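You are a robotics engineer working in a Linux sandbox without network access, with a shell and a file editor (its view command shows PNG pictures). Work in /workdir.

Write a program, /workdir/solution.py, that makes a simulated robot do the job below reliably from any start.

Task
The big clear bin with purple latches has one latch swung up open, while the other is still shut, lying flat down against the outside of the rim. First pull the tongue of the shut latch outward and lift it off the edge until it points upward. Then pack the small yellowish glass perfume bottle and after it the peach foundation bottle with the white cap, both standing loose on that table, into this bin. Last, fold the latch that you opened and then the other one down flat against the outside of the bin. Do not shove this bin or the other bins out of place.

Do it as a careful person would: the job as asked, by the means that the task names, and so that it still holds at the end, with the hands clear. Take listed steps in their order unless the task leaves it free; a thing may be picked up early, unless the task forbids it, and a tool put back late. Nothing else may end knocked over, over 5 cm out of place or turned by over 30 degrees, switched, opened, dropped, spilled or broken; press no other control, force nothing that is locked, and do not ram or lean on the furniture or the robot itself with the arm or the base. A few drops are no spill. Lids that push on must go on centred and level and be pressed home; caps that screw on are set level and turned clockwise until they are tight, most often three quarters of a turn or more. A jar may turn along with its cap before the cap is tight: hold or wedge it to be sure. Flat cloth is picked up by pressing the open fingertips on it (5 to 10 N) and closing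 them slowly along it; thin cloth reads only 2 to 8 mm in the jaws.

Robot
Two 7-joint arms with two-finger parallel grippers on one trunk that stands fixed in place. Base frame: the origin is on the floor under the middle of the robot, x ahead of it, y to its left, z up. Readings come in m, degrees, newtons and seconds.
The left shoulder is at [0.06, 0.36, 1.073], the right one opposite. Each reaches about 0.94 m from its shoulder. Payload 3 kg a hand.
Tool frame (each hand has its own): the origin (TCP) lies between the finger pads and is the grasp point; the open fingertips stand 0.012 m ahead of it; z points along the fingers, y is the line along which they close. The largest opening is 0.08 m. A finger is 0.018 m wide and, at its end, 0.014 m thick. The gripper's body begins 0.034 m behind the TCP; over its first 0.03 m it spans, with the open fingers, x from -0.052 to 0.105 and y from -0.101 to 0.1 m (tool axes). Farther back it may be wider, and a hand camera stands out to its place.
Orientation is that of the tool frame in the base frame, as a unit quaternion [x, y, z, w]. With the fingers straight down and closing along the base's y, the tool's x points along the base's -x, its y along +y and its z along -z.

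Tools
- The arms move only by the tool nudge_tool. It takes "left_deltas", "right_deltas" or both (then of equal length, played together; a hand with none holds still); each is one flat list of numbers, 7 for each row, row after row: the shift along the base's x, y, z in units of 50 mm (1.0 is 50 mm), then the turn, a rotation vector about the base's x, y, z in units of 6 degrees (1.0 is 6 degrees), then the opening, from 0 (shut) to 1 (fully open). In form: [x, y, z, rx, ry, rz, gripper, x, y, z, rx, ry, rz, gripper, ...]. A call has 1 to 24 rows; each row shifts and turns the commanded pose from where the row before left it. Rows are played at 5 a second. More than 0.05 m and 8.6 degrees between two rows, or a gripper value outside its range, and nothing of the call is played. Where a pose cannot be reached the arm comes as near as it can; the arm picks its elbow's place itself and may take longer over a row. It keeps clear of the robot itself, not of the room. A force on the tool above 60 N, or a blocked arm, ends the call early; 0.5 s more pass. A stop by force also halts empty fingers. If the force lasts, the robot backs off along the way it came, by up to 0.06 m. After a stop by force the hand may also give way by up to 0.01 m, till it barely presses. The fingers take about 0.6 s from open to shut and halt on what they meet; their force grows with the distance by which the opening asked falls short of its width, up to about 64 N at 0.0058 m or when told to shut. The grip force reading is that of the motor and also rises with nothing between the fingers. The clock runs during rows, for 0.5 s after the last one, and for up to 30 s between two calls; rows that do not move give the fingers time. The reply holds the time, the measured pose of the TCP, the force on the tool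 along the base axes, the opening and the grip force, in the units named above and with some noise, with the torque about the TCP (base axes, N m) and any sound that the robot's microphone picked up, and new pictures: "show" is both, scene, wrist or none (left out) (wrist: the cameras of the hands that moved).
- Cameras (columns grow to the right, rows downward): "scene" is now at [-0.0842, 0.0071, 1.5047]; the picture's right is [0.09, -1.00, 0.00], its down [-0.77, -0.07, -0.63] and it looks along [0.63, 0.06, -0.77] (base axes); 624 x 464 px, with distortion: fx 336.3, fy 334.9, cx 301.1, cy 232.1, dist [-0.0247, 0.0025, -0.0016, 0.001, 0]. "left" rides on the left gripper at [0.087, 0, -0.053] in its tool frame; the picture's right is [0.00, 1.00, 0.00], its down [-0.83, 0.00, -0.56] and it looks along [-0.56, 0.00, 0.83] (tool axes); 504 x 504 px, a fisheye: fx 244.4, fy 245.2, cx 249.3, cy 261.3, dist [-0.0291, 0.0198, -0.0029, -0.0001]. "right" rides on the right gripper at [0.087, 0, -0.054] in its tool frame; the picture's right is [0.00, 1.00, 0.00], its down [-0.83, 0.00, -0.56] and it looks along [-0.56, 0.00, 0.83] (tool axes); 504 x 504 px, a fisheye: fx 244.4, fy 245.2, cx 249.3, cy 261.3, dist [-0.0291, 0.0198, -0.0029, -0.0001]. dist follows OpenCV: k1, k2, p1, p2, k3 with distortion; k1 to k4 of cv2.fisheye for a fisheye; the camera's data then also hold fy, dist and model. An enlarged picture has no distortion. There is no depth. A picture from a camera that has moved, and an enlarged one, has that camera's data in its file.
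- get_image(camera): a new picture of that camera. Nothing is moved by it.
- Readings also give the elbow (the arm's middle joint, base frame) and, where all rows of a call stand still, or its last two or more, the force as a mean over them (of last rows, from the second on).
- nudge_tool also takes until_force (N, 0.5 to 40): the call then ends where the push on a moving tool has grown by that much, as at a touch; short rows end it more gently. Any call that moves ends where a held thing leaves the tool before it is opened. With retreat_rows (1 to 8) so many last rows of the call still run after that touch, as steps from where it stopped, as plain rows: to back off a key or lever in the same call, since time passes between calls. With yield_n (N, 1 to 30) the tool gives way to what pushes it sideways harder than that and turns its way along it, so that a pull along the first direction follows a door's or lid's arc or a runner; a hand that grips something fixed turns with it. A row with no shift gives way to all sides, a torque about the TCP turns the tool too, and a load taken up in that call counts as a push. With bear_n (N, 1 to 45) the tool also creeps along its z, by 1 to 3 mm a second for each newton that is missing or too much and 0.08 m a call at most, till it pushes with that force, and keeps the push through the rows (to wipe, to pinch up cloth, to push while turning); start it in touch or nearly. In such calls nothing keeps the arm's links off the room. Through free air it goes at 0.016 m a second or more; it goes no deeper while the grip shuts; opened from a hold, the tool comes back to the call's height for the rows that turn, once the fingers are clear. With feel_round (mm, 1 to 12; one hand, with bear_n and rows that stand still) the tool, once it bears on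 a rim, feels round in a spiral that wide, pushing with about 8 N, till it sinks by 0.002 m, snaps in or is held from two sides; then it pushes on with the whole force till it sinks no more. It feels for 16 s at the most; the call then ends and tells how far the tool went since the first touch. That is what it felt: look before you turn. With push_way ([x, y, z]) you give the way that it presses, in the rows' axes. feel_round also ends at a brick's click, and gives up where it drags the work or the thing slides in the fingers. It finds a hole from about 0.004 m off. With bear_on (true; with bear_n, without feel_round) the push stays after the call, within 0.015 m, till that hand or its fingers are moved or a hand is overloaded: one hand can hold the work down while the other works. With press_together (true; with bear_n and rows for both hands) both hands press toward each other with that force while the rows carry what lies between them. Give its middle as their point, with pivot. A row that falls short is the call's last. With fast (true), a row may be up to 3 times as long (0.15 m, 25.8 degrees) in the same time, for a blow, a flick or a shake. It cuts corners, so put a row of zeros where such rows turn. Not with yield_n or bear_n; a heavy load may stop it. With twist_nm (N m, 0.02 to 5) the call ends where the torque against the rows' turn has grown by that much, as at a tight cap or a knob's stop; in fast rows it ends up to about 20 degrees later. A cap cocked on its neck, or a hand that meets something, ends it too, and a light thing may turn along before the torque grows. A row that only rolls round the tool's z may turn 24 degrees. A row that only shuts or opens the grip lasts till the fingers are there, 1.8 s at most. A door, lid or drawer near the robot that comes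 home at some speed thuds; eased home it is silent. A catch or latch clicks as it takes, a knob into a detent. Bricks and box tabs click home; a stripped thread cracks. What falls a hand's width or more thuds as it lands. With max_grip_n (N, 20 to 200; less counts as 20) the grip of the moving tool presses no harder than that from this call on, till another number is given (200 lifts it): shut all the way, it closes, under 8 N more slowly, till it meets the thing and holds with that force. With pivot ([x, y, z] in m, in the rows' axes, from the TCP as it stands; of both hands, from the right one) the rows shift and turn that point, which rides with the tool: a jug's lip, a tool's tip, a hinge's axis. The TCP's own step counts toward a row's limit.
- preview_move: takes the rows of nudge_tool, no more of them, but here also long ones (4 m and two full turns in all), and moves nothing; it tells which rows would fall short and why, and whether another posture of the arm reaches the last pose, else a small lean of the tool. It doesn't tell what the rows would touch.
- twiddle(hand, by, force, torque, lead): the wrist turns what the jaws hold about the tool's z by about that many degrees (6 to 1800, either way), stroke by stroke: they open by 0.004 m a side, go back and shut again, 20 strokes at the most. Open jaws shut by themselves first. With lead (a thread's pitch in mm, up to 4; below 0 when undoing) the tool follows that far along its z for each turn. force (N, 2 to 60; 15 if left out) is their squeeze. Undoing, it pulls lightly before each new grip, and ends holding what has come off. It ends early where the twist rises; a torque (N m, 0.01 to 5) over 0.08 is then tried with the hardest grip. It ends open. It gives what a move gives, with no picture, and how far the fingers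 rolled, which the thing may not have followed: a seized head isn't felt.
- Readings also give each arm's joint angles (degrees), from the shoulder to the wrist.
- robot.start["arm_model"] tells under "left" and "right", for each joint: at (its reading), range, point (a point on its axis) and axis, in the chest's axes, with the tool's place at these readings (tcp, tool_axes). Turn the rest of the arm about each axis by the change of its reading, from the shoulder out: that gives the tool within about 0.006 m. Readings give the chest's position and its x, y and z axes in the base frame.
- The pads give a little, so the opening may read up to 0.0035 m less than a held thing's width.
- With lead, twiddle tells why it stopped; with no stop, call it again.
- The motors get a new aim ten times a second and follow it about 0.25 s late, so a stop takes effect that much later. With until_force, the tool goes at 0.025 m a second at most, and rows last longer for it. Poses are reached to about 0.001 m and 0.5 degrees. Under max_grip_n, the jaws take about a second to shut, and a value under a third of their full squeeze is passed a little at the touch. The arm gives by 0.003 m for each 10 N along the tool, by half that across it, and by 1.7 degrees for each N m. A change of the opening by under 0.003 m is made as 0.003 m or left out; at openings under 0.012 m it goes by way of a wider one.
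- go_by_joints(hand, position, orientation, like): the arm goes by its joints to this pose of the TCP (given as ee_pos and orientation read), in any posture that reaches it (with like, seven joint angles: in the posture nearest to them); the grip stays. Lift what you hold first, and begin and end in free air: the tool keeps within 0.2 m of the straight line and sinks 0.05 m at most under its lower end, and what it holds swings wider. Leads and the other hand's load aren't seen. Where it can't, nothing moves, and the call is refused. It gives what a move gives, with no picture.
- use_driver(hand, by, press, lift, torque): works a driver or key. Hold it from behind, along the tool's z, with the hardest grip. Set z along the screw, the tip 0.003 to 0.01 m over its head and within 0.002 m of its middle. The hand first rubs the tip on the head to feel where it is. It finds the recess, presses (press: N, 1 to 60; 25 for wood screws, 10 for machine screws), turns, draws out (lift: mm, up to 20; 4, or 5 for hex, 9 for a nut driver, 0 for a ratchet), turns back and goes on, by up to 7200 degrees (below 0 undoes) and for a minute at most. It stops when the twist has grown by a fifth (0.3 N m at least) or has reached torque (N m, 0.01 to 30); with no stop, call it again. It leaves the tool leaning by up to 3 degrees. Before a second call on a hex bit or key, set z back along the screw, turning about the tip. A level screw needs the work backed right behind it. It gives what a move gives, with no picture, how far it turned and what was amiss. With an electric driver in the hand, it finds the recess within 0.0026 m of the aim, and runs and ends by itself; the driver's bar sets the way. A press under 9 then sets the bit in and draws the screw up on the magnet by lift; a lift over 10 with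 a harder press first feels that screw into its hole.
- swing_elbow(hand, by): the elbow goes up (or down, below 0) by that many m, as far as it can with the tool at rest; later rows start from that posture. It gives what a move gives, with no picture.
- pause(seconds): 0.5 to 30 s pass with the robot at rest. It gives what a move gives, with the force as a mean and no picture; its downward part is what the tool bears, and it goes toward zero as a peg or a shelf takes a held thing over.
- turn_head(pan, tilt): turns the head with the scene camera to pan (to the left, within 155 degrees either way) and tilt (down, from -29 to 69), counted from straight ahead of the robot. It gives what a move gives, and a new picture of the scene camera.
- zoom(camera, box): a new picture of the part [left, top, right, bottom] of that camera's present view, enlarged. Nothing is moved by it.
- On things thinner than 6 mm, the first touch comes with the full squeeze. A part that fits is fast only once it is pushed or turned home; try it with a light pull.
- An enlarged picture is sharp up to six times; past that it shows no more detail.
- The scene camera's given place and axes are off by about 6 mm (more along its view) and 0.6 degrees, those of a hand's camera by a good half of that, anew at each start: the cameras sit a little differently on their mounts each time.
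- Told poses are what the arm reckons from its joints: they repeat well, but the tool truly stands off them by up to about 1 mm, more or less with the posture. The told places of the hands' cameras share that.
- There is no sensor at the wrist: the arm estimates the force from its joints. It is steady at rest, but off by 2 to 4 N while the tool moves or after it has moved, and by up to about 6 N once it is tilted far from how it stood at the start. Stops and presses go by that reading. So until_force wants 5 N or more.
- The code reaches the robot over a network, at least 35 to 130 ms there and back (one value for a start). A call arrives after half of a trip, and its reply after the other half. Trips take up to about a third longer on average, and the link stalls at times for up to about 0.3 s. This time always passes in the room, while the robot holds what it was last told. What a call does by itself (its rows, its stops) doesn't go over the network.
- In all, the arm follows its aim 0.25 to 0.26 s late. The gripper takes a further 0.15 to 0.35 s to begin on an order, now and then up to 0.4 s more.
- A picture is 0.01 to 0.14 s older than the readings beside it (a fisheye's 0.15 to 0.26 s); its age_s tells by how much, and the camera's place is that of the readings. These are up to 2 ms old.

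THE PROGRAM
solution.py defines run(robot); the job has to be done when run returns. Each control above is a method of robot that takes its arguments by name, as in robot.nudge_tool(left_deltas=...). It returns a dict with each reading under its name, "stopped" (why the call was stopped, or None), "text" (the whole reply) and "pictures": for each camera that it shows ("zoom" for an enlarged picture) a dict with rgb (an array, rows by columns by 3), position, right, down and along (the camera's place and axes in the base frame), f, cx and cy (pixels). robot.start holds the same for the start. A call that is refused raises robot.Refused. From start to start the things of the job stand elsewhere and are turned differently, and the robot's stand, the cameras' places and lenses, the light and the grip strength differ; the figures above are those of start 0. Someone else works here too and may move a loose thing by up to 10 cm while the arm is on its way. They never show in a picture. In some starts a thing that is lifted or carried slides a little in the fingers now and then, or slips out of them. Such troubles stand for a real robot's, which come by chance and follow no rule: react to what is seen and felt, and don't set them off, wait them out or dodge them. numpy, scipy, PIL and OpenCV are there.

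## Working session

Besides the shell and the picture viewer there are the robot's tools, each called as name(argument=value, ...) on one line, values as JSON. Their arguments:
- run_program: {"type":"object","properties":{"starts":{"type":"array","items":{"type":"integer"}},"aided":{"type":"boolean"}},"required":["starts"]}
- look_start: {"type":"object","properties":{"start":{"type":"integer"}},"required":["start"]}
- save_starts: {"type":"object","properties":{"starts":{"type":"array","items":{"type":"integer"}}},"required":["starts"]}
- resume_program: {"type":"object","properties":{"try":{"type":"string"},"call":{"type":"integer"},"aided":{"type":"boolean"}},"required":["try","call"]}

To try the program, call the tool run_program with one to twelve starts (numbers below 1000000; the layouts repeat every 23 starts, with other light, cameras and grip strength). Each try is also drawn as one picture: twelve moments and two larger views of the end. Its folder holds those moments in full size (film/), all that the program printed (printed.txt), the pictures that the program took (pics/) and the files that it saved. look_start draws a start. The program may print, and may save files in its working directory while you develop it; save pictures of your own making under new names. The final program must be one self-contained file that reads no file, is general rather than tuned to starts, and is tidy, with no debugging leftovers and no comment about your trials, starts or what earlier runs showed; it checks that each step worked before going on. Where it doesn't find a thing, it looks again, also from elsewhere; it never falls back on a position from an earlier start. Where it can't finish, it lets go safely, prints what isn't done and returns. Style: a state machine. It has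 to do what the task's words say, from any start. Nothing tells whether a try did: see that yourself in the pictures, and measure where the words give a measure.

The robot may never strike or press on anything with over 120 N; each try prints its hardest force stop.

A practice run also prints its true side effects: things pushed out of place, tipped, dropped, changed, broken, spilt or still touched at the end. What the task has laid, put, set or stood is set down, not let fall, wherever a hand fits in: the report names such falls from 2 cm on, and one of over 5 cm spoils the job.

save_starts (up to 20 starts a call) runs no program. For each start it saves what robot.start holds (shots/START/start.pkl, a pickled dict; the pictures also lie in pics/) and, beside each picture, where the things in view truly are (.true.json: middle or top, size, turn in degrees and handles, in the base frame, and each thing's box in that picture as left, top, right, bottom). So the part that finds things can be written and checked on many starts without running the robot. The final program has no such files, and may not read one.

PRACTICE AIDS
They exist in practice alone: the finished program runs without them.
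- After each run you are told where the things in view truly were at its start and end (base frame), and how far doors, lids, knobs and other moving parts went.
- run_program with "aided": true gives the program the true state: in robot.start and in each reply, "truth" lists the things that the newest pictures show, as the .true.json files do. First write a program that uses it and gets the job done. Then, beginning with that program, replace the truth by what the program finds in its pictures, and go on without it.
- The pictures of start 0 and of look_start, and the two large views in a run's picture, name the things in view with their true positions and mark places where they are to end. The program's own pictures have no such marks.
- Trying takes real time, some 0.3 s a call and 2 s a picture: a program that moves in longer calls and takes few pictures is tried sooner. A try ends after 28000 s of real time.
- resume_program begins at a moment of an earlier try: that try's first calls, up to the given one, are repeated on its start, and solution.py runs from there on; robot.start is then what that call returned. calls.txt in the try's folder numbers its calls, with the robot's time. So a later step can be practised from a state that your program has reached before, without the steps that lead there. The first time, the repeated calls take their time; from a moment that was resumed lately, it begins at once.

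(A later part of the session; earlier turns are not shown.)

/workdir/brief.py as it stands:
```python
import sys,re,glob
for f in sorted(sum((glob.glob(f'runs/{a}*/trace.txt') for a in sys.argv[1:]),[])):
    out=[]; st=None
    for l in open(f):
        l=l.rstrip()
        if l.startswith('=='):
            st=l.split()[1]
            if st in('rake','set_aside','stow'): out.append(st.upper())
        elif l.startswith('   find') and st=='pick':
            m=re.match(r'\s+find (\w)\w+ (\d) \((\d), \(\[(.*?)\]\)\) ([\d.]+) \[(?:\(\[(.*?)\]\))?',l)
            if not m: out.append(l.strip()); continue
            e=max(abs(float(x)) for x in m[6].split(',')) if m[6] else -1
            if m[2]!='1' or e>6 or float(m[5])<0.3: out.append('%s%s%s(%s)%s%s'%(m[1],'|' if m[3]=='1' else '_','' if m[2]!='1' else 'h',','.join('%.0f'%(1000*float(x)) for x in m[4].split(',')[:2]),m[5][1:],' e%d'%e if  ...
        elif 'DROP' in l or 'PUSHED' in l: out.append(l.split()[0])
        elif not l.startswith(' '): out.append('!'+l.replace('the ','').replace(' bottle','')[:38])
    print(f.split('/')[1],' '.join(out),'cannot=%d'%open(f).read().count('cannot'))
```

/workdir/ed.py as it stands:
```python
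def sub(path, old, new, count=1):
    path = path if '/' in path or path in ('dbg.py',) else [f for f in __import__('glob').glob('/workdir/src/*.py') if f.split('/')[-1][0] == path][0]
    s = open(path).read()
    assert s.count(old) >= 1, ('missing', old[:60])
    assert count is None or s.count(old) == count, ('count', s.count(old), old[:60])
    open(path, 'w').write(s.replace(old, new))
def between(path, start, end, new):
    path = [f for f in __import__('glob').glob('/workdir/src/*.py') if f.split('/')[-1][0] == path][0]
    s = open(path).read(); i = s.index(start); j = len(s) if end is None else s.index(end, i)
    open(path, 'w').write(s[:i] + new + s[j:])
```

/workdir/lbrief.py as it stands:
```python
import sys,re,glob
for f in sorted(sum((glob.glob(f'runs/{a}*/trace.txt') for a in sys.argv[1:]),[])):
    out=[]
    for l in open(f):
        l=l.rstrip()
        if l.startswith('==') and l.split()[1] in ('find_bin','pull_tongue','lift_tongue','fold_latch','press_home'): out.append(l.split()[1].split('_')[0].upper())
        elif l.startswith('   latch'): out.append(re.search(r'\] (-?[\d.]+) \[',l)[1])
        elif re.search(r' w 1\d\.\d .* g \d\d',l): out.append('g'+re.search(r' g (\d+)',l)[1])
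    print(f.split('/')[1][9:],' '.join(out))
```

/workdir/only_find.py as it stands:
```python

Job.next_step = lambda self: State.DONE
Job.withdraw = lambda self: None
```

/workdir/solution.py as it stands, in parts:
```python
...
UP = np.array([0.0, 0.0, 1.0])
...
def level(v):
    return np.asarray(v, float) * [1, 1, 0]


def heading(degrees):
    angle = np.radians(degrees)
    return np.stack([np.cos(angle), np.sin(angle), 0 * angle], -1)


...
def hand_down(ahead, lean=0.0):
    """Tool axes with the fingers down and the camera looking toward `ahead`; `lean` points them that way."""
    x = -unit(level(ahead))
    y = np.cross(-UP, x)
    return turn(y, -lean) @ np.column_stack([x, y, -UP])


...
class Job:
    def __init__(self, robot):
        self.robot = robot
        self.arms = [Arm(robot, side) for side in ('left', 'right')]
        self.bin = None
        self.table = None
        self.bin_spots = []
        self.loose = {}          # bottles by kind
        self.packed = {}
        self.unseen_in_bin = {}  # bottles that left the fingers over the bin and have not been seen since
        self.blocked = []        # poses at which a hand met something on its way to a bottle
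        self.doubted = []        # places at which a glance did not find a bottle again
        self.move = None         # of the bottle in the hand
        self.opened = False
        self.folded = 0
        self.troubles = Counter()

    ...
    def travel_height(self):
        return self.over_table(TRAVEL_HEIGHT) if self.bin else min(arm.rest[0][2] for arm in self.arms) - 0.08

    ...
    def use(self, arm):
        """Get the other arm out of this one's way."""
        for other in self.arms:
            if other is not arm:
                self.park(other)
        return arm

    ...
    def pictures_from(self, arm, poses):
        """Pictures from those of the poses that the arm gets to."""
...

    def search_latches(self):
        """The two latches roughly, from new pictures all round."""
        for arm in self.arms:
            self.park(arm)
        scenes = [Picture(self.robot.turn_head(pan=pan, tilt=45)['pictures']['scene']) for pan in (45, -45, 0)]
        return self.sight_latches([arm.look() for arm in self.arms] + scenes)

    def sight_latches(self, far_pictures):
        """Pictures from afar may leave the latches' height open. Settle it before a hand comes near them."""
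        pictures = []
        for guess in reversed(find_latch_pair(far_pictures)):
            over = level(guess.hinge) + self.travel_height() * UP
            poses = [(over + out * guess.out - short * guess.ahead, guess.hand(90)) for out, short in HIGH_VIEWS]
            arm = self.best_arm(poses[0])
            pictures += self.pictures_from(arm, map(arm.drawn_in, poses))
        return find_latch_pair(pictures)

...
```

View /workdir/v/a.png

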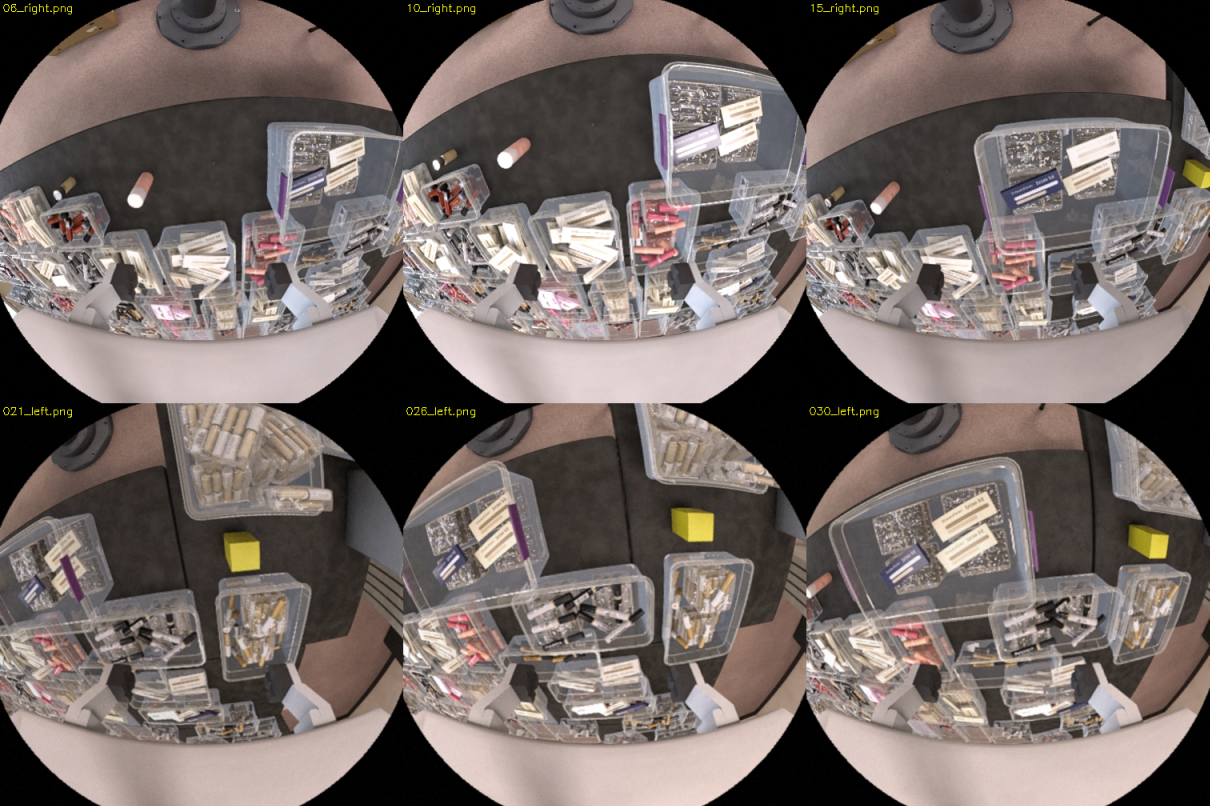

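```bash
cd /workdir && rm -rf src_v7 && cp -r src src_v7 && (cat src/*.py dbg.py only_find.py; echo "Job.expected_latches = lambda self: []") > solution.py
```

```text
(no output)
```

run_program(starts=[253014,500068,500043], aided=true)

```text
start 253014: the program ran to its end; ended at 90 s after 82 calls; force stops 0; side effects: none; picture: runs/051_start253014/film.png
truly, at the start (base frame, m): purple bin latch middle [0.706, 0.068, 0.906], turned to 0.0 degrees (shut 0.0, open 180.0); slim perfume bottle middle [0.672, -0.474, 0.782], turned 1.0 degrees; brow kit bin middle [0.704, 0.256, 0.827], turned 1.0 degrees; peach foundation bottle middle [0.71, -0.231, 0.796], turned 167.0 degrees; purple bin latch middle [0.702, 0.444, 0.923], turned to 180.0 degrees (shut 0.0, open 180.0); white brow kit middle [0.91, -0.106, 0.803], turned 100.0 degrees; cream brow kit middle [0.663, 0.32, 0.783], turned 108.0 degrees; white brow kit middle [0.952, -0.101, 0.824], turned 70.0 degrees; navy brow kit middle [0.737, 0.162, 0.819], turned 109.0 degrees; cream brow kit middle [0.904, -0.1, 0.785], turned -93.0 degrees; mascara bag middle [0.649, 0.338, 0.759], turned 91.0 degrees; mascara bag middle [0.652, 0.172, 0.795], turned 88.0 degrees; blush lip balm middle [0.916, 0.092, 0.83], turned 165.0 degrees; blush lip balm middle [0.889, 0.121, 0.83], turned -5.0 degrees
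truly, at the end (base frame, m): purple bin latch middle [0.706, 0.068, 0.906], turned to 0.0 degrees (shut 0.0, open 180.0); slim perfume bottle middle [0.672, -0.474, 0.782], turned 1.0 degrees; brow kit bin middle [0.704, 0.256, 0.827], turned 1.0 degrees; peach foundation bottle middle [0.71, -0.231, 0.796], turned 167.0 degrees; purple bin latch middle [0.702, 0.444, 0.923], turned to 180.0 degrees (shut 0.0, open 180.0); navy brow kit middle [0.737, 0.162, 0.819], turned 109.0 degrees; mascara bag middle [0.652, 0.172, 0.795], turned 88.0 degrees; mascara bag middle [0.759, 0.172, 0.795], turned 91.0 degrees; mascara bag middle [0.651, 0.173, 0.759], turned 90.0 degrees; blush lip balm middle [0.889, 0.121, 0.83], turned -5.0 degrees; mascara bag middle [0.76, 0.173, 0.759], turned 91.0 degrees; blush lip balm middle [0.916, 0.092, 0.83], turned 165.0 degrees; white brow kit middle [0.91, -0.106, 0.803], turned 100.0 degrees; lip balm bag middle [0.924, 0.094, 0.801], turned 2.0 degrees; cream brow kit middle [0.904, -0.1, 0.785], turned -93.0 degrees; peach lip balm middle [0.868, 0.114, 0.751], turned 1.0 degrees
truly, parts that move: purple bin latch turns from 0 (shut) to 180 (open) degrees: 0 at the start, 0 to 0 on the way, 0 at the end; purple bin latch turns from 0 (shut) to 180 (open) degrees: 180 at the start, 180 to 180 on the way, 180 at the end
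Searching for the bin, since no bin with two purple latches is in view.
Done.

start 500068: the program ran to its end; ended at 71 s after 66 calls; force stops 0; side effects: none; picture: runs/051_start500068/film.png
truly, at the start (base frame, m): purple bin latch middle [0.502, -0.427, 0.917], turned to 0.0 degrees (shut 0.0, open 180.0); slim perfume bottle middle [0.391, -0.733, 0.794], turned -149.0 degrees; brow kit bin middle [0.645, -0.305, 0.839], turned -50.0 degrees; peach foundation bottle middle [0.252, -0.697, 0.808], turned -75.0 degrees; purple bin latch middle [0.789, -0.184, 0.934], turned to 180.0 degrees (shut 0.0, open 180.0)
truly, at the end (base frame, m): purple bin latch middle [0.502, -0.427, 0.917], turned to 0.0 degrees (shut 0.0, open 180.0); slim perfume bottle middle [0.391, -0.733, 0.794], turned -149.0 degrees; brow kit bin middle [0.645, -0.305, 0.839], turned -50.0 degrees; peach foundation bottle middle [0.252, -0.697, 0.808], turned -75.0 degrees; purple bin latch middle [0.789, -0.184, 0.934], turned to 180.0 degrees (shut 0.0, open 180.0); navy brow kit middle [0.593, -0.391, 0.831], turned 58.0 degrees; mascara bag middle [0.547, -0.319, 0.807], turned 37.0 degrees; mascara bag middle [0.615, -0.401, 0.807], turned 41.0 degrees; mascara bag middle [0.548, -0.317, 0.771], turned 40.0 degrees; mascara bag middle [0.617, -0.401, 0.771], turned 41.0 degrees; blush lip balm middle [0.759, -0.548, 0.842], turned -51.0 degrees; cream brow kit middle [0.706, -0.294, 0.795], turned 61.0 degrees; cream brow kit middle [0.669, -0.233, 0.795], turned 58.0 degrees; blush lip balm middle [0.756, -0.587, 0.842], turned 118.0 degrees; white brow kit middle [0.609, -0.719, 0.815], turned 53.0 degrees; cream brow kit middle [0.609, -0.711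, 0.797], turned -139.0 degrees
truly, parts that move: purple bin latch turns from 0 (shut) to 180 (open) degrees: 0 at the start, 0 to 0 on the way, 0 at the end; purple bin latch turns from 0 (shut) to 180 (open) degrees: 180 at the start, 180 to 180 on the way, 180 at the end
Searching for the bin, since no bin with two purple latches is in view.
Done.

start 500043: the program ran to its end; ended at 79 s after 81 calls; force stops 0; side effects: none; picture: runs/051_start500043/film.png
truly, at the start (base frame, m): purple bin latch middle [0.701, -0.127, 0.904], turned to 0.0 degrees (shut 0.0, open 180.0); slim perfume bottle middle [0.707, -0.337, 0.781], turned 60.0 degrees; brow kit bin middle [0.706, 0.06, 0.826], turned -1.0 degrees; peach foundation bottle middle [0.605, -0.243, 0.795], turned 77.0 degrees; purple bin latch middle [0.711, 0.248, 0.921], turned to 180.0 degrees (shut 0.0, open 180.0); navy brow kit middle [0.735, -0.035, 0.818], turned 107.0 degrees
truly, at the end (base frame, m): purple bin latch middle [0.701, -0.127, 0.904], turned to 0.0 degrees (shut 0.0, open 180.0); slim perfume bottle middle [0.707, -0.337, 0.781], turned 60.0 degrees; brow kit bin middle [0.706, 0.06, 0.826], turned -1.0 degrees; peach foundation bottle middle [0.605, -0.243, 0.795], turned 77.0 degrees; purple bin latch middle [0.711, 0.248, 0.921], turned to 180.0 degrees (shut 0.0, open 180.0); navy brow kit middle [0.735, -0.035, 0.818], turned 107.0 degrees; mascara bag middle [0.651, -0.022, 0.794], turned 85.0 degrees; mascara bag middle [0.758, -0.026, 0.794], turned 89.0 degrees; mascara bag middle [0.65, -0.02, 0.758], turned 88.0 degrees; mascara bag middle [0.759, -0.024, 0.758], turned 89.0 degrees; wand concealer bag middle [0.23, 0.729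, 0.905], turned 8.0 degrees; white brow kit middle [0.943, -0.238, 0.802], turned 93.0 degrees; cream brow kit middle [0.938, -0.231, 0.784], turned -99.0 degrees; wand concealer bag middle [0.225, 0.727, 0.869], turned 99.0 degrees; white brow kit middle [0.985, -0.237, 0.823], turned 64.0 degrees; blush lip balm middle [0.947, -0.01, 0.829], turned -11.0 degrees
truly, parts that move: purple bin latch turns from 0 (shut) to 180 (open) degrees: 0 at the start, 0 to 0 on the way, 0 at the end; purple bin latch turns from 0 (shut) to 180 (open) degrees: 180 at the start, 180 to 180 on the way, 180 at the end
Searching for the bin, since no bin with two purple latches is in view.
Done.
```

```bash
cd /workdir && cat src/*.py > solution.py; grep -h "pair\|latch" runs/051*/trace.txt | cut -c1-150
```

```text
Searching for the bin, since no bin with two purple latches is in view.
   pair 5 [([0.682, 0.449, 0.942]), ([0.67 , 0.066, 0.942])]
   pair 6 [([0.705, 0.447, 0.918]), ([0.699, 0.064, 0.918])]
   latch 6 [0.701 0.443 0.914] 180.2 [(([-0.7, -1.1,  0.4]), 180.0)]
   latch 6 [0.707 0.069 0.914] 0.7 [(([0.8, 0.7, 0.4]), 0.0)]
Searching for the bin, since no bin with two purple latches is in view.
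   pair 5 [([0.723, 0.245, 0.91 ]), ([ 0.693, -0.137,  0.91 ])]
   pair 6 [([0.708, 0.246, 0.922]), ([ 0.686, -0.134,  0.922])]
   latch 6 [0.711 0.248 0.913] 181.1 [(([-0.4,  0.3, -0.3]), 180.0)]
   latch 6 [ 0.702 -0.128  0.912] 1.6 [(([ 0.6, -0.5, -1.1]), 0.0)]
Searching for the bin, since no bin with two purple latches is in view.
   pair 5 [([ 0.775, -0.178,  0.95 ]), ([ 0.474, -0.411,  0.95 ])]
   pair 6 [([ 0.786, -0.189,  0.93 ]), ([ 0.488, -0.423,  0.93 ])]
   latch 5 [ 0.789 -0.183  0.928] 180.7 [(([-0.5,  0.7,  2.3]), 180.0)]
   latch 3 [ 0.501 -0.428  0.927] 0.4 [(([-0.5, -0.9,  1. ]), 0.0)]
```

```bash
cd /workdir && python3 - <<'E'
from ed import *
between('j',"    def search_latches(self):","    def sight_latches",'''    def search_latches(self):
        """The two latches roughly, from a sweep of each hand's camera."""
        pictures = []
        for arm in self.arms:
            over = level(arm.shoulder) + self.lookout_height * UP
            poses = [(over + 0.5 * way, hand_down(way)) for way in heading([-35, 0, 35])]
            pictures += self.pictures_from(self.use(arm), poses)
        return self.sight_latches(pictures)

''')
sub('j',"level(guess.hinge) + self.travel_height() * UP","level(guess.hinge) + self.lookout_height * UP")
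sub('j',"if self.bin else min(arm.rest[0][2] for arm in self.arms) - 0.08","if self.bin else self.lookout_height")
sub('j',"        self.bin = None\n","        self.lookout_height = min(arm.rest[0][2] for arm in self.arms) - 0.08\n        self.bin = None\n")
E
cat src/*.py > solution.py; python3 lint.py; (cat src/*.py dbg.py; echo "_e = Job.expected_latches"; echo "Job.expected_latches = lambda self: _e(self) if self.bin else []") > solution.py
```

```text
1661 lines
```

run_program(starts=[253014,500068], aided=true)

```text
start 253014: the program ran to its end; ended at 554 s after 395 calls; force stops 0; side effects: none; picture: runs/052_start253014/film.png
truly, at the start (base frame, m): purple bin latch middle [0.706, 0.068, 0.906], turned to 0.0 degrees (shut 0.0, open 180.0); slim perfume bottle middle [0.672, -0.474, 0.782], turned 1.0 degrees; brow kit bin middle [0.704, 0.256, 0.827], turned 1.0 degrees; peach foundation bottle middle [0.71, -0.231, 0.796], turned 167.0 degrees; purple bin latch middle [0.702, 0.444, 0.923], turned to 180.0 degrees (shut 0.0, open 180.0); white brow kit middle [0.91, -0.106, 0.803], turned 100.0 degrees; cream brow kit middle [0.663, 0.32, 0.783], turned 108.0 degrees; white brow kit middle [0.952, -0.101, 0.824], turned 70.0 degrees; navy brow kit middle [0.737, 0.162, 0.819], turned 109.0 degrees; cream brow kit middle [0.904, -0.1, 0.785], turned -93.0 degrees; mascara bag middle [0.649, 0.338, 0.759], turned 91.0 degrees; mascara bag middle [0.652, 0.172, 0.795], turned 88.0 degrees; blush lip balm middle [0.916, 0.092, 0.83], turned 165.0 degrees; blush lip balm middle [0.889, 0.121, 0.83], turned -5.0 degrees
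truly, at the end (base frame, m): purple bin latch middle [0.707, 0.072, 0.906], turned to 0.0 degrees (shut 0.0, open 180.0); slim perfume bottle middle [0.73, 0.313, 0.834], turned 54.0 degrees; brow kit bin middle [0.704, 0.26, 0.827], turned 1.0 degrees; peach foundation bottle middle [0.66, 0.325, 0.848], turned -143.0 degrees; purple bin latch middle [0.701, 0.448, 0.906], turned to 0.0 degrees (shut 0.0, open 180.0)
truly, parts that move: purple bin latch turns from 0 (shut) to 180 (open) degrees: 0 at the start, 0 to 0 on the way, 0 at the end; purple bin latch turns from 0 (shut) to 180 (open) degrees: 180 at the start, 180 to 180 on the way, 180 at the end; purple bin latch turns from 0 (shut) to 180 (open) degrees: 0 at the start, 0 to 0 on the way, 0 at the end; purple bin latch turns from 0 (shut) to 180 (open) degrees: 0.1 at the start, 0.1 to 0.1 on the way, 0.1 at the end; purple bin latch turns from 0 (shut) to 180 (open) degrees: 180 at the start, 180 to 180 on the way, 180 at the end; purple bin latch turns from 0 (shut) to 180 (open) degrees: 28.6 at the start, 26.7 to 28.6 on the way, 26.7 at the end; purple bin latch turns from 0 (shut) to 180 (open) degrees: 180 at the start, 180 to 180 on the way, 180 at the end; purple bin latch turns from 0 (shut) to 180 (open) degrees: 124.3 at the start, 124.3 to 124.3 on the way, 124.3 at the end
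Searching for the bin, since no bin with two purple latches is in view.
Done.

start 500068: the program ran to its end; ended at 1085 s after 786 calls; force stops 0; side effects: none; picture: runs/052_start500068/film.png
truly, at the start (base frame, m): purple bin latch middle [0.502, -0.427, 0.917], turned to 0.0 degrees (shut 0.0, open 180.0); slim perfume bottle middle [0.391, -0.733, 0.794], turned -149.0 degrees; brow kit bin middle [0.645, -0.305, 0.839], turned -50.0 degrees; peach foundation bottle middle [0.252, -0.697, 0.808], turned -75.0 degrees; purple bin latch middle [0.789, -0.184, 0.934], turned to 180.0 degrees (shut 0.0, open 180.0)
truly, at the end (base frame, m): purple bin latch middle [0.523, -0.419, 0.917], turned to 0.0 degrees (shut 0.0, open 180.0); slim perfume bottle middle [0.725, -0.284, 0.846], turned -83.0 degrees; brow kit bin middle [0.667, -0.298, 0.839], turned -50.0 degrees; peach foundation bottle middle [0.669, -0.231, 0.86], turned 42.0 degrees; purple bin latch middle [0.811, -0.177, 0.917], turned to 0.0 degrees (shut 0.0, open 180.0)
truly, parts that move: purple bin latch turns from 0 (shut) to 180 (open) degrees: 0 at the start, 0 to 0.6 on the way, 0.6 at the end; purple bin latch turns from 0 (shut) to 180 (open) degrees: 180 at the start, 180 to 180 on the way, 180 at the end; purple bin latch turns from 0 (shut) to 180 (open) degrees: 25.9 at the start, 25.9 to 117.2 on the way, 117.2 at the end; purple bin latch turns from 0 (shut) to 180 (open) degrees: 180 at the start, 180 to 180 on the way, 180 at the end; purple bin latch turns from 0 (shut) to 180 (open) degrees: 180 at the start, 180 to 180 on the way, 180 at the end; purple bin latch turns from 0 (shut) to 180 (open) degrees: 180 at the start, 180 to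 180 on the way, 180 at the end; purple bin latch turns from 0 (shut) to 180 (open) degrees: 180 at the start, 180 to 180 on the way, 180 at the end; purple bin latch turns from 0 (shut) to 180 (open) degrees: 180 at the start, 180 to 180 on the way, 180 at the end
Searching for the bin, since no bin with two purple latches is in view.
STOW: the foundation bottle is not in the fingers
PICK: the right hand did not get through: stopped in row 2 (right hand): the force on the tool changed by as much as was asked; the commanded pose now lies on the row's line, as far along as the tool got
SET_ASIDE: the foundation bottle is not in the fingers
SET_ASIDE: the foundation bottle is not in the fingers
PICK: the right hand did not get through: stopped in row 5 (right hand): the arm was blocked (forearm on something outside); the commanded pose is now the measured one
Done.
```

```bash
cd /workdir && cat src/*.py > solution.py; rm -rf src_v7; cp -r src src_v7; grep -h "pair" runs/052*/trace.txt | cut -c1-150; python3 brief.py 052; python3 lbrief.py 052; python3 lint.py; tail -3 solution.py
```

```text
   pair 6 [([0.697, 0.446, 0.922]), ([0.684, 0.065, 0.922])]
   pair 6 [([0.705, 0.446, 0.918]), ([0.698, 0.064, 0.918])]
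   pair 6 [([ 0.8  , -0.204,  0.926]), ([ 0.497, -0.429,  0.926])]
   pair 6 [([ 0.792, -0.184,  0.922]), ([ 0.494, -0.425,  0.922])]
052_start253014 !Searching for bin, since no bin with t p|(672,-475).80 SET_ASIDE p|(691,-63).71 STOW f|(710,-230).88 SET_ASIDE f|(669,-104).86 STOW !Done. cannot=0
052_start500068 !Searching for bin, since no bin with t p|(390,-734).94 STOW f|(251,-697).79 STOW !STOW: foundation is not in fingers f_(184,-754).88 !PICK: right hand did not get through:  f_(184,-754).88 RAKE f_(155,-714).86 SET_ASIDE !SET_ASIDE: foundation is not in finger f_(320,-645).73 f_h(331,-596).28 e46 SET_ASIDE !SET_ASIDE: foundation is not in finger f_(343,-655).62 f_h(339,-651).29 SET_ASIDE f_(406,-685).76 !PICK: right hand did not get through:  f_(406,-684).80 f_h(403,-668).30 e15 SET_ASIDE f_(404,-679).77 f_h(402,-664).30 e14 SET_ASIDE f_(404,-678).79 f_h(402,-662).30 e15 SET_ASIDE f_(406,-681).78 f_h(404,-664).30 e15 SET_ASIDE f_(404,-679).76 f_h(402,-663).30 e15 SET_ASIDE f_(405,-680).80 f_h(403,-664).30 e15 SET_ASIDE f_(426,-560).64 SET_ASIDE f|(448,-582).65 STOW !Done. cannot=22
253014 FIND 180.7 1.0 PULL 0.7 27.3 LIFT 180.4 FOLD 180.1 g18 g58 0.1 FOLD 180.9 g19 g58 -0.7
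500068 FIND 180.6 -0.1 PULL 0.4 24.9 LIFT 179.5 FIND 180.4 180.2 FOLD 179.1 g23 g58 -0.4 FOLD 181.0 g19 g49 -0.3
1661 lines

def run(robot):
    Job(robot).run()
```

```bash
cd /workdir && grep -n "" runs/052_start500068/trace.txt | sed -n '/STOW: the found/,$p' | cut -c1-150 | sed 's/stopped in row.*touch.*/touch/; s/tq [0-9.]* //' | head -90; grep -n "blocked" runs/052_start500068/calls.txt
```

```text
45:STOW: the foundation bottle is not in the fingers
46:== find_bin t=268
47:   latch 3 [ 0.503 -0.427  0.925] 180.4 [(([ 0.3, -0.9, -0.7]), 180.0)]
48:   latch 3 [ 0.789 -0.183  0.927] 180.2 [(([-0.8, -0.4,  0.5]), 180.0)]
49:== find_cartons t=288
50:   cartons [([ 0.707, -0.292,  0.801]), ([ 0.67 , -0.232,  0.801]), ([ 0.69 , -0.198,  0.801]), ([ 0.726, -0.257,  0.801])]
51:== survey_table t=294
52:   find foun 3 (0, ([ 0.185, -0.757,  0.767])) 0.90 [([-1., -4.,  1.])]
53:== pick t=305
54:   find foun 3 (0, ([ 0.184, -0.754,  0.766])) 0.88 [([-2., -1.,  0.])]
55:    right True [ 0.212 -0.734  0.821] to [ 0.211 -0.734  0.818] lean 20 w 60.0 [-0.7  2.7  4.4] g 0 None 
56:   find foun 1 (0, ([ 0.191, -0.749,  0.766])) 0.51 [([5., 4., 0.])]
57:    right False [ 0.212 -0.734  0.821] to [ 0.211 -0.734  0.768] lean 20 w 60.0 [ 1.7 -0.5  3.7] g 0 touch
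58:PICK: the right hand did not get through: stopped in row 2 (right hand): the force on the tool changed by as much as was asked; the commanded pose 
59:== survey_table t=334
60:   find foun 3 (0, ([ 0.185, -0.757,  0.767])) 0.90 [([-1., -4.,  1.])]
61:== pick t=346
62:   find foun 3 (0, ([ 0.184, -0.754,  0.766])) 0.88 [([-2., -1.,  0.])]
63:== rake t=357
64:    right True [ 0.183 -0.753  0.801] to [ 0.183 -0.752  0.801] lean 20 w 0.0 [-0.4  0.  -0.2] g 37 None 
65:    right True [ 0.204 -0.781  0.801] to [ 0.203 -0.781  0.801] lean 20 w 0.0 [-0.3 -0.3  0.5] g 38 None 
66:    right False [ 0.204 -0.781  0.798] to [ 0.203 -0.781  0.771] lean 20 w 0.0 [-0.2 -0.7  1.2] g 38 touch
67:   find foun 3 (0, ([ 0.154, -0.713,  0.766])) 0.85 [([-3., -1.,  0.])]
68:== pick t=392
69:   find foun 3 (0, ([ 0.155, -0.714,  0.766])) 0.86 [([-2., -2.,  0.])]
70:    right True [ 0.122 -0.737  0.819] to [ 0.121 -0.737  0.818] lean 45 w 60.0 [ 0.5  0.4 -1.2] g 0 None 
71:   find foun 1 (0, ([ 0.156, -0.711,  0.766])) 0.87 [([-1.,  1.,  0.])]
72:    right True [ 0.121 -0.737  0.769] to [ 0.121 -0.737  0.768] lean 45 w 60.0 [-0.2  0.1  0.2] g 0 None 
73:    right True [ 0.121 -0.737  0.769] to [ 0.121 -0.737  0.768] lean 45 w 35.8 [-0.1  0.   0.2] g 30 None 
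74:== set_aside t=425
75:    right False [ 0.319 -0.64   0.88 ] to [ 0.446 -0.579  0.899] lean 33 w 21.1 [ 0.5 -0.4 -1.3] g 0 stopped in row 19 (right hand): the he
76:SET_ASIDE: the foundation bottle is not in the fingers
77:== survey_table t=436
78:    cannot right [ 0.137 -0.439  1.152] [np.float64(0.448)]
79:   find foun 2 (0, ([ 0.321, -0.645,  0.767])) 0.78 [([-1., -3.,  1.])]
80:== pick t=445
81:   find foun 3 (0, ([ 0.32 , -0.645,  0.766])) 0.73 [([-2., -3.,  0.])]
82:    right True [ 0.32  -0.645  0.818] to [ 0.32  -0.645  0.818] lean 0 w 60.0 [-0.9  0.5  0.3] g 0 None 
83:   find foun 1 (0, ([ 0.331, -0.596,  0.766])) 0.28 [([ 9., 46.,  0.])]
84:    right True [ 0.32  -0.645  0.769] to [ 0.32  -0.645  0.768] lean 0 w 60.0 [-0.6  0.2  0. ] g 0 None 
85:    right True [ 0.32  -0.645  0.769] to [ 0.32  -0.645  0.768] lean 0 w 33.3 [-1.3  1.7  5.1] g 31 None 
86:== set_aside t=476
87:    right False [ 0.348 -0.656  0.85 ] to [ 0.406 -0.679  0.849] lean 0 w 23.7 [-0.2  0.4 -0.2] g 0 stopped in row 15 (right hand): the hel
88:SET_ASIDE: the foundation bottle is not in the fingers
89:== survey_table t=486
90:    cannot right [ 0.137 -0.439  1.152] [np.float64(0.448)]
91:   find foun 2 (0, ([ 0.343, -0.655,  0.767])) 0.70 [([ 2., -4.,  1.])]
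92:== pick t=495
93:   find foun 3 (0, ([ 0.343, -0.655,  0.766])) 0.62 [([ 2., -4.,  0.])]
94:    right True [ 0.343 -0.654  0.819] to [ 0.343 -0.655  0.818] lean 0 w 60.0 [ 0.2 -0.2  0.4] g 0 None 
95:   find foun 1 (0, ([ 0.339, -0.651,  0.766])) 0.29 [([-2.,  0.,  0.])]
96:    right True [ 0.344 -0.655  0.768] to [ 0.343 -0.655  0.768] lean 0 w 60.0 [-0.2  0.2  0.5] g 0 None 
97:    right True [ 0.343 -0.655  0.768] to [ 0.343 -0.655  0.768] lean 0 w 33.3 [-0.2  0.7  0.9] g 31 None 
98:== set_aside t=525
99:    right False [ 0.406 -0.679  0.769] to [ 0.406 -0.679  0.749] lean 0 w 33.3 [ 0.3  0.9 -1.4] g 31 touch
100:    right False [ 0.406 -0.679  0.768] to [ 0.406 -0.679  0.749] lean 0 w 33.3 [ 0.3  0.1 -0.1] g 31 touch
101:== pick t=544
102:   find foun 3 (0, ([ 0.406, -0.685,  0.766])) 0.76 [([-1., -2.,  0.])]
103:    right True [ 0.393 -0.646  0.821] to [ 0.393 -0.646  0.818] lean 45 w 60.0 [ 0.6 -0.7  0.6] g 0 None 
104:   find foun 1 (0, ([ 0.407, -0.68 ,  0.766])) 0.60 [([0., 3., 0.])]
105:    right False [ 0.395 -0.647  0.809] to [ 0.393 -0.646  0.768] lean 45 w 60.0 [ 0.2 -0.1  0.3] g 0 stopped in row 5 (right hand): the ar
106:PICK: the right hand did not get through: stopped in row 5 (right hand): the arm was blocked (forearm on something outside); the commanded pose is
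107:== survey_table t=575
108:    cannot right [ 0.137 -0.439  1.152] [np.float64(0.448)]
109:   find foun 2 (0, ([ 0.407, -0.687,  0.767])) 0.65 [([-0., -4.,  1.])]
110:== pick t=588
111:   find foun 3 (0, ([ 0.406, -0.684,  0.766])) 0.80 [([-1., -1.,  0.])]
112:    cannot right [ 0.392 -0.645  0.768] [np.float64(0.402), np.float64(0.359), np.float64(0.488), np.float64(0.434), np.float64(0.402)]
113:    cannot right [ 0.392 -0.645  0.768] [np.float64(0.402), np.float64(0.359), np.float64(0.488), np.float64(0.434), np.float64(0.402)]
114:    cannot right [ 0.392 -0.645  0.768] [np.float64(0.402), np.float64(0.359), np.float64(0.488), np.float64(0.434), np.float64(0.402)]
115:    right True [ 0.406 -0.684  0.818] to [ 0.406 -0.684  0.818] lean 0 w 60.0 [ 0.1 -0.7  0.6] g 0 None 
116:   find foun 1 (0, ([ 0.403, -0.668,  0.766])) 0.30 [([-4., 15.,  0.])]
117:    right True [ 0.406 -0.684  0.768] to [ 0.406 -0.684  0.768] lean 0 w 60.0 [0.1 0.  1.1] g 0 None 
118:    right True [ 0.406 -0.685  0.768] to [ 0.406 -0.684  0.768] lean 0 w 33.3 [ 0.5 -0.2  0.6] g 32 None 
119:== set_aside t=620
120:    right False [ 0.406 -0.679  0.769] to [ 0.406 -0.679  0.749] lean 0 w 33.3 [ 0.4  0.3 -0.4] g 33 touch
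121:    right False [ 0.406 -0.679  0.769] to [ 0.406 -0.679  0.749] lean 0 w 33.3 [0.5 0.1 0.4] g 32 touch
122:== pick t=634
123:   find foun 3 (0, ([ 0.404, -0.679,  0.766])) 0.77 [([-1., -1.,  0.])]
124:    cannot right [ 0.392 -0.64   0.768] [np.float64(0.407), np.float64(0.363), np.float64(0.491), np.float64(0.438), np.float64(0.406)]
125:    cannot right [ 0.392 -0.64   0.768] [np.float64(0.407), np.float64(0.363), np.float64(0.491), np.float64(0.438), np.float64(0.406)]
126:    cannot right [ 0.392 -0.64   0.768] [np.float64(0.407), np.float64(0.363), np.float64(0.491), np.float64(0.438), np.float64(0.406)]
127:    right True [ 0.405 -0.68   0.819] to [ 0.404 -0.679  0.818] lean 0 w 60.0 [0.2 0.5 0.1] g 0 None 
128:   find foun 1 (0, ([ 0.402, -0.664,  0.766])) 0.30 [([-3., 14.,  0.])]
129:    right True [ 0.406 -0.68   0.769] to [ 0.404 -0.679  0.768] lean 0 w 60.0 [1.7 0.3 0.2] g 0 None 
130:    right True [ 0.406 -0.68   0.769] to [ 0.404 -0.679  0.768] lean 0 w 33.3 [1.7 0.1 0.3] g 31 None 
131:== set_aside t=671
132:    right False [ 0.406 -0.679  0.769] to [ 0.406 -0.679  0.749] lean 0 w 33.3 [-0.5  0.1 -0.5] g 31 touch
133:    right False [ 0.406 -0.679  0.769] to [ 0.406 -0.679  0.749] lean 0 w 33.3 [-0.3  0.  -0.5] g 31 touch
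134:== pick t=684
```

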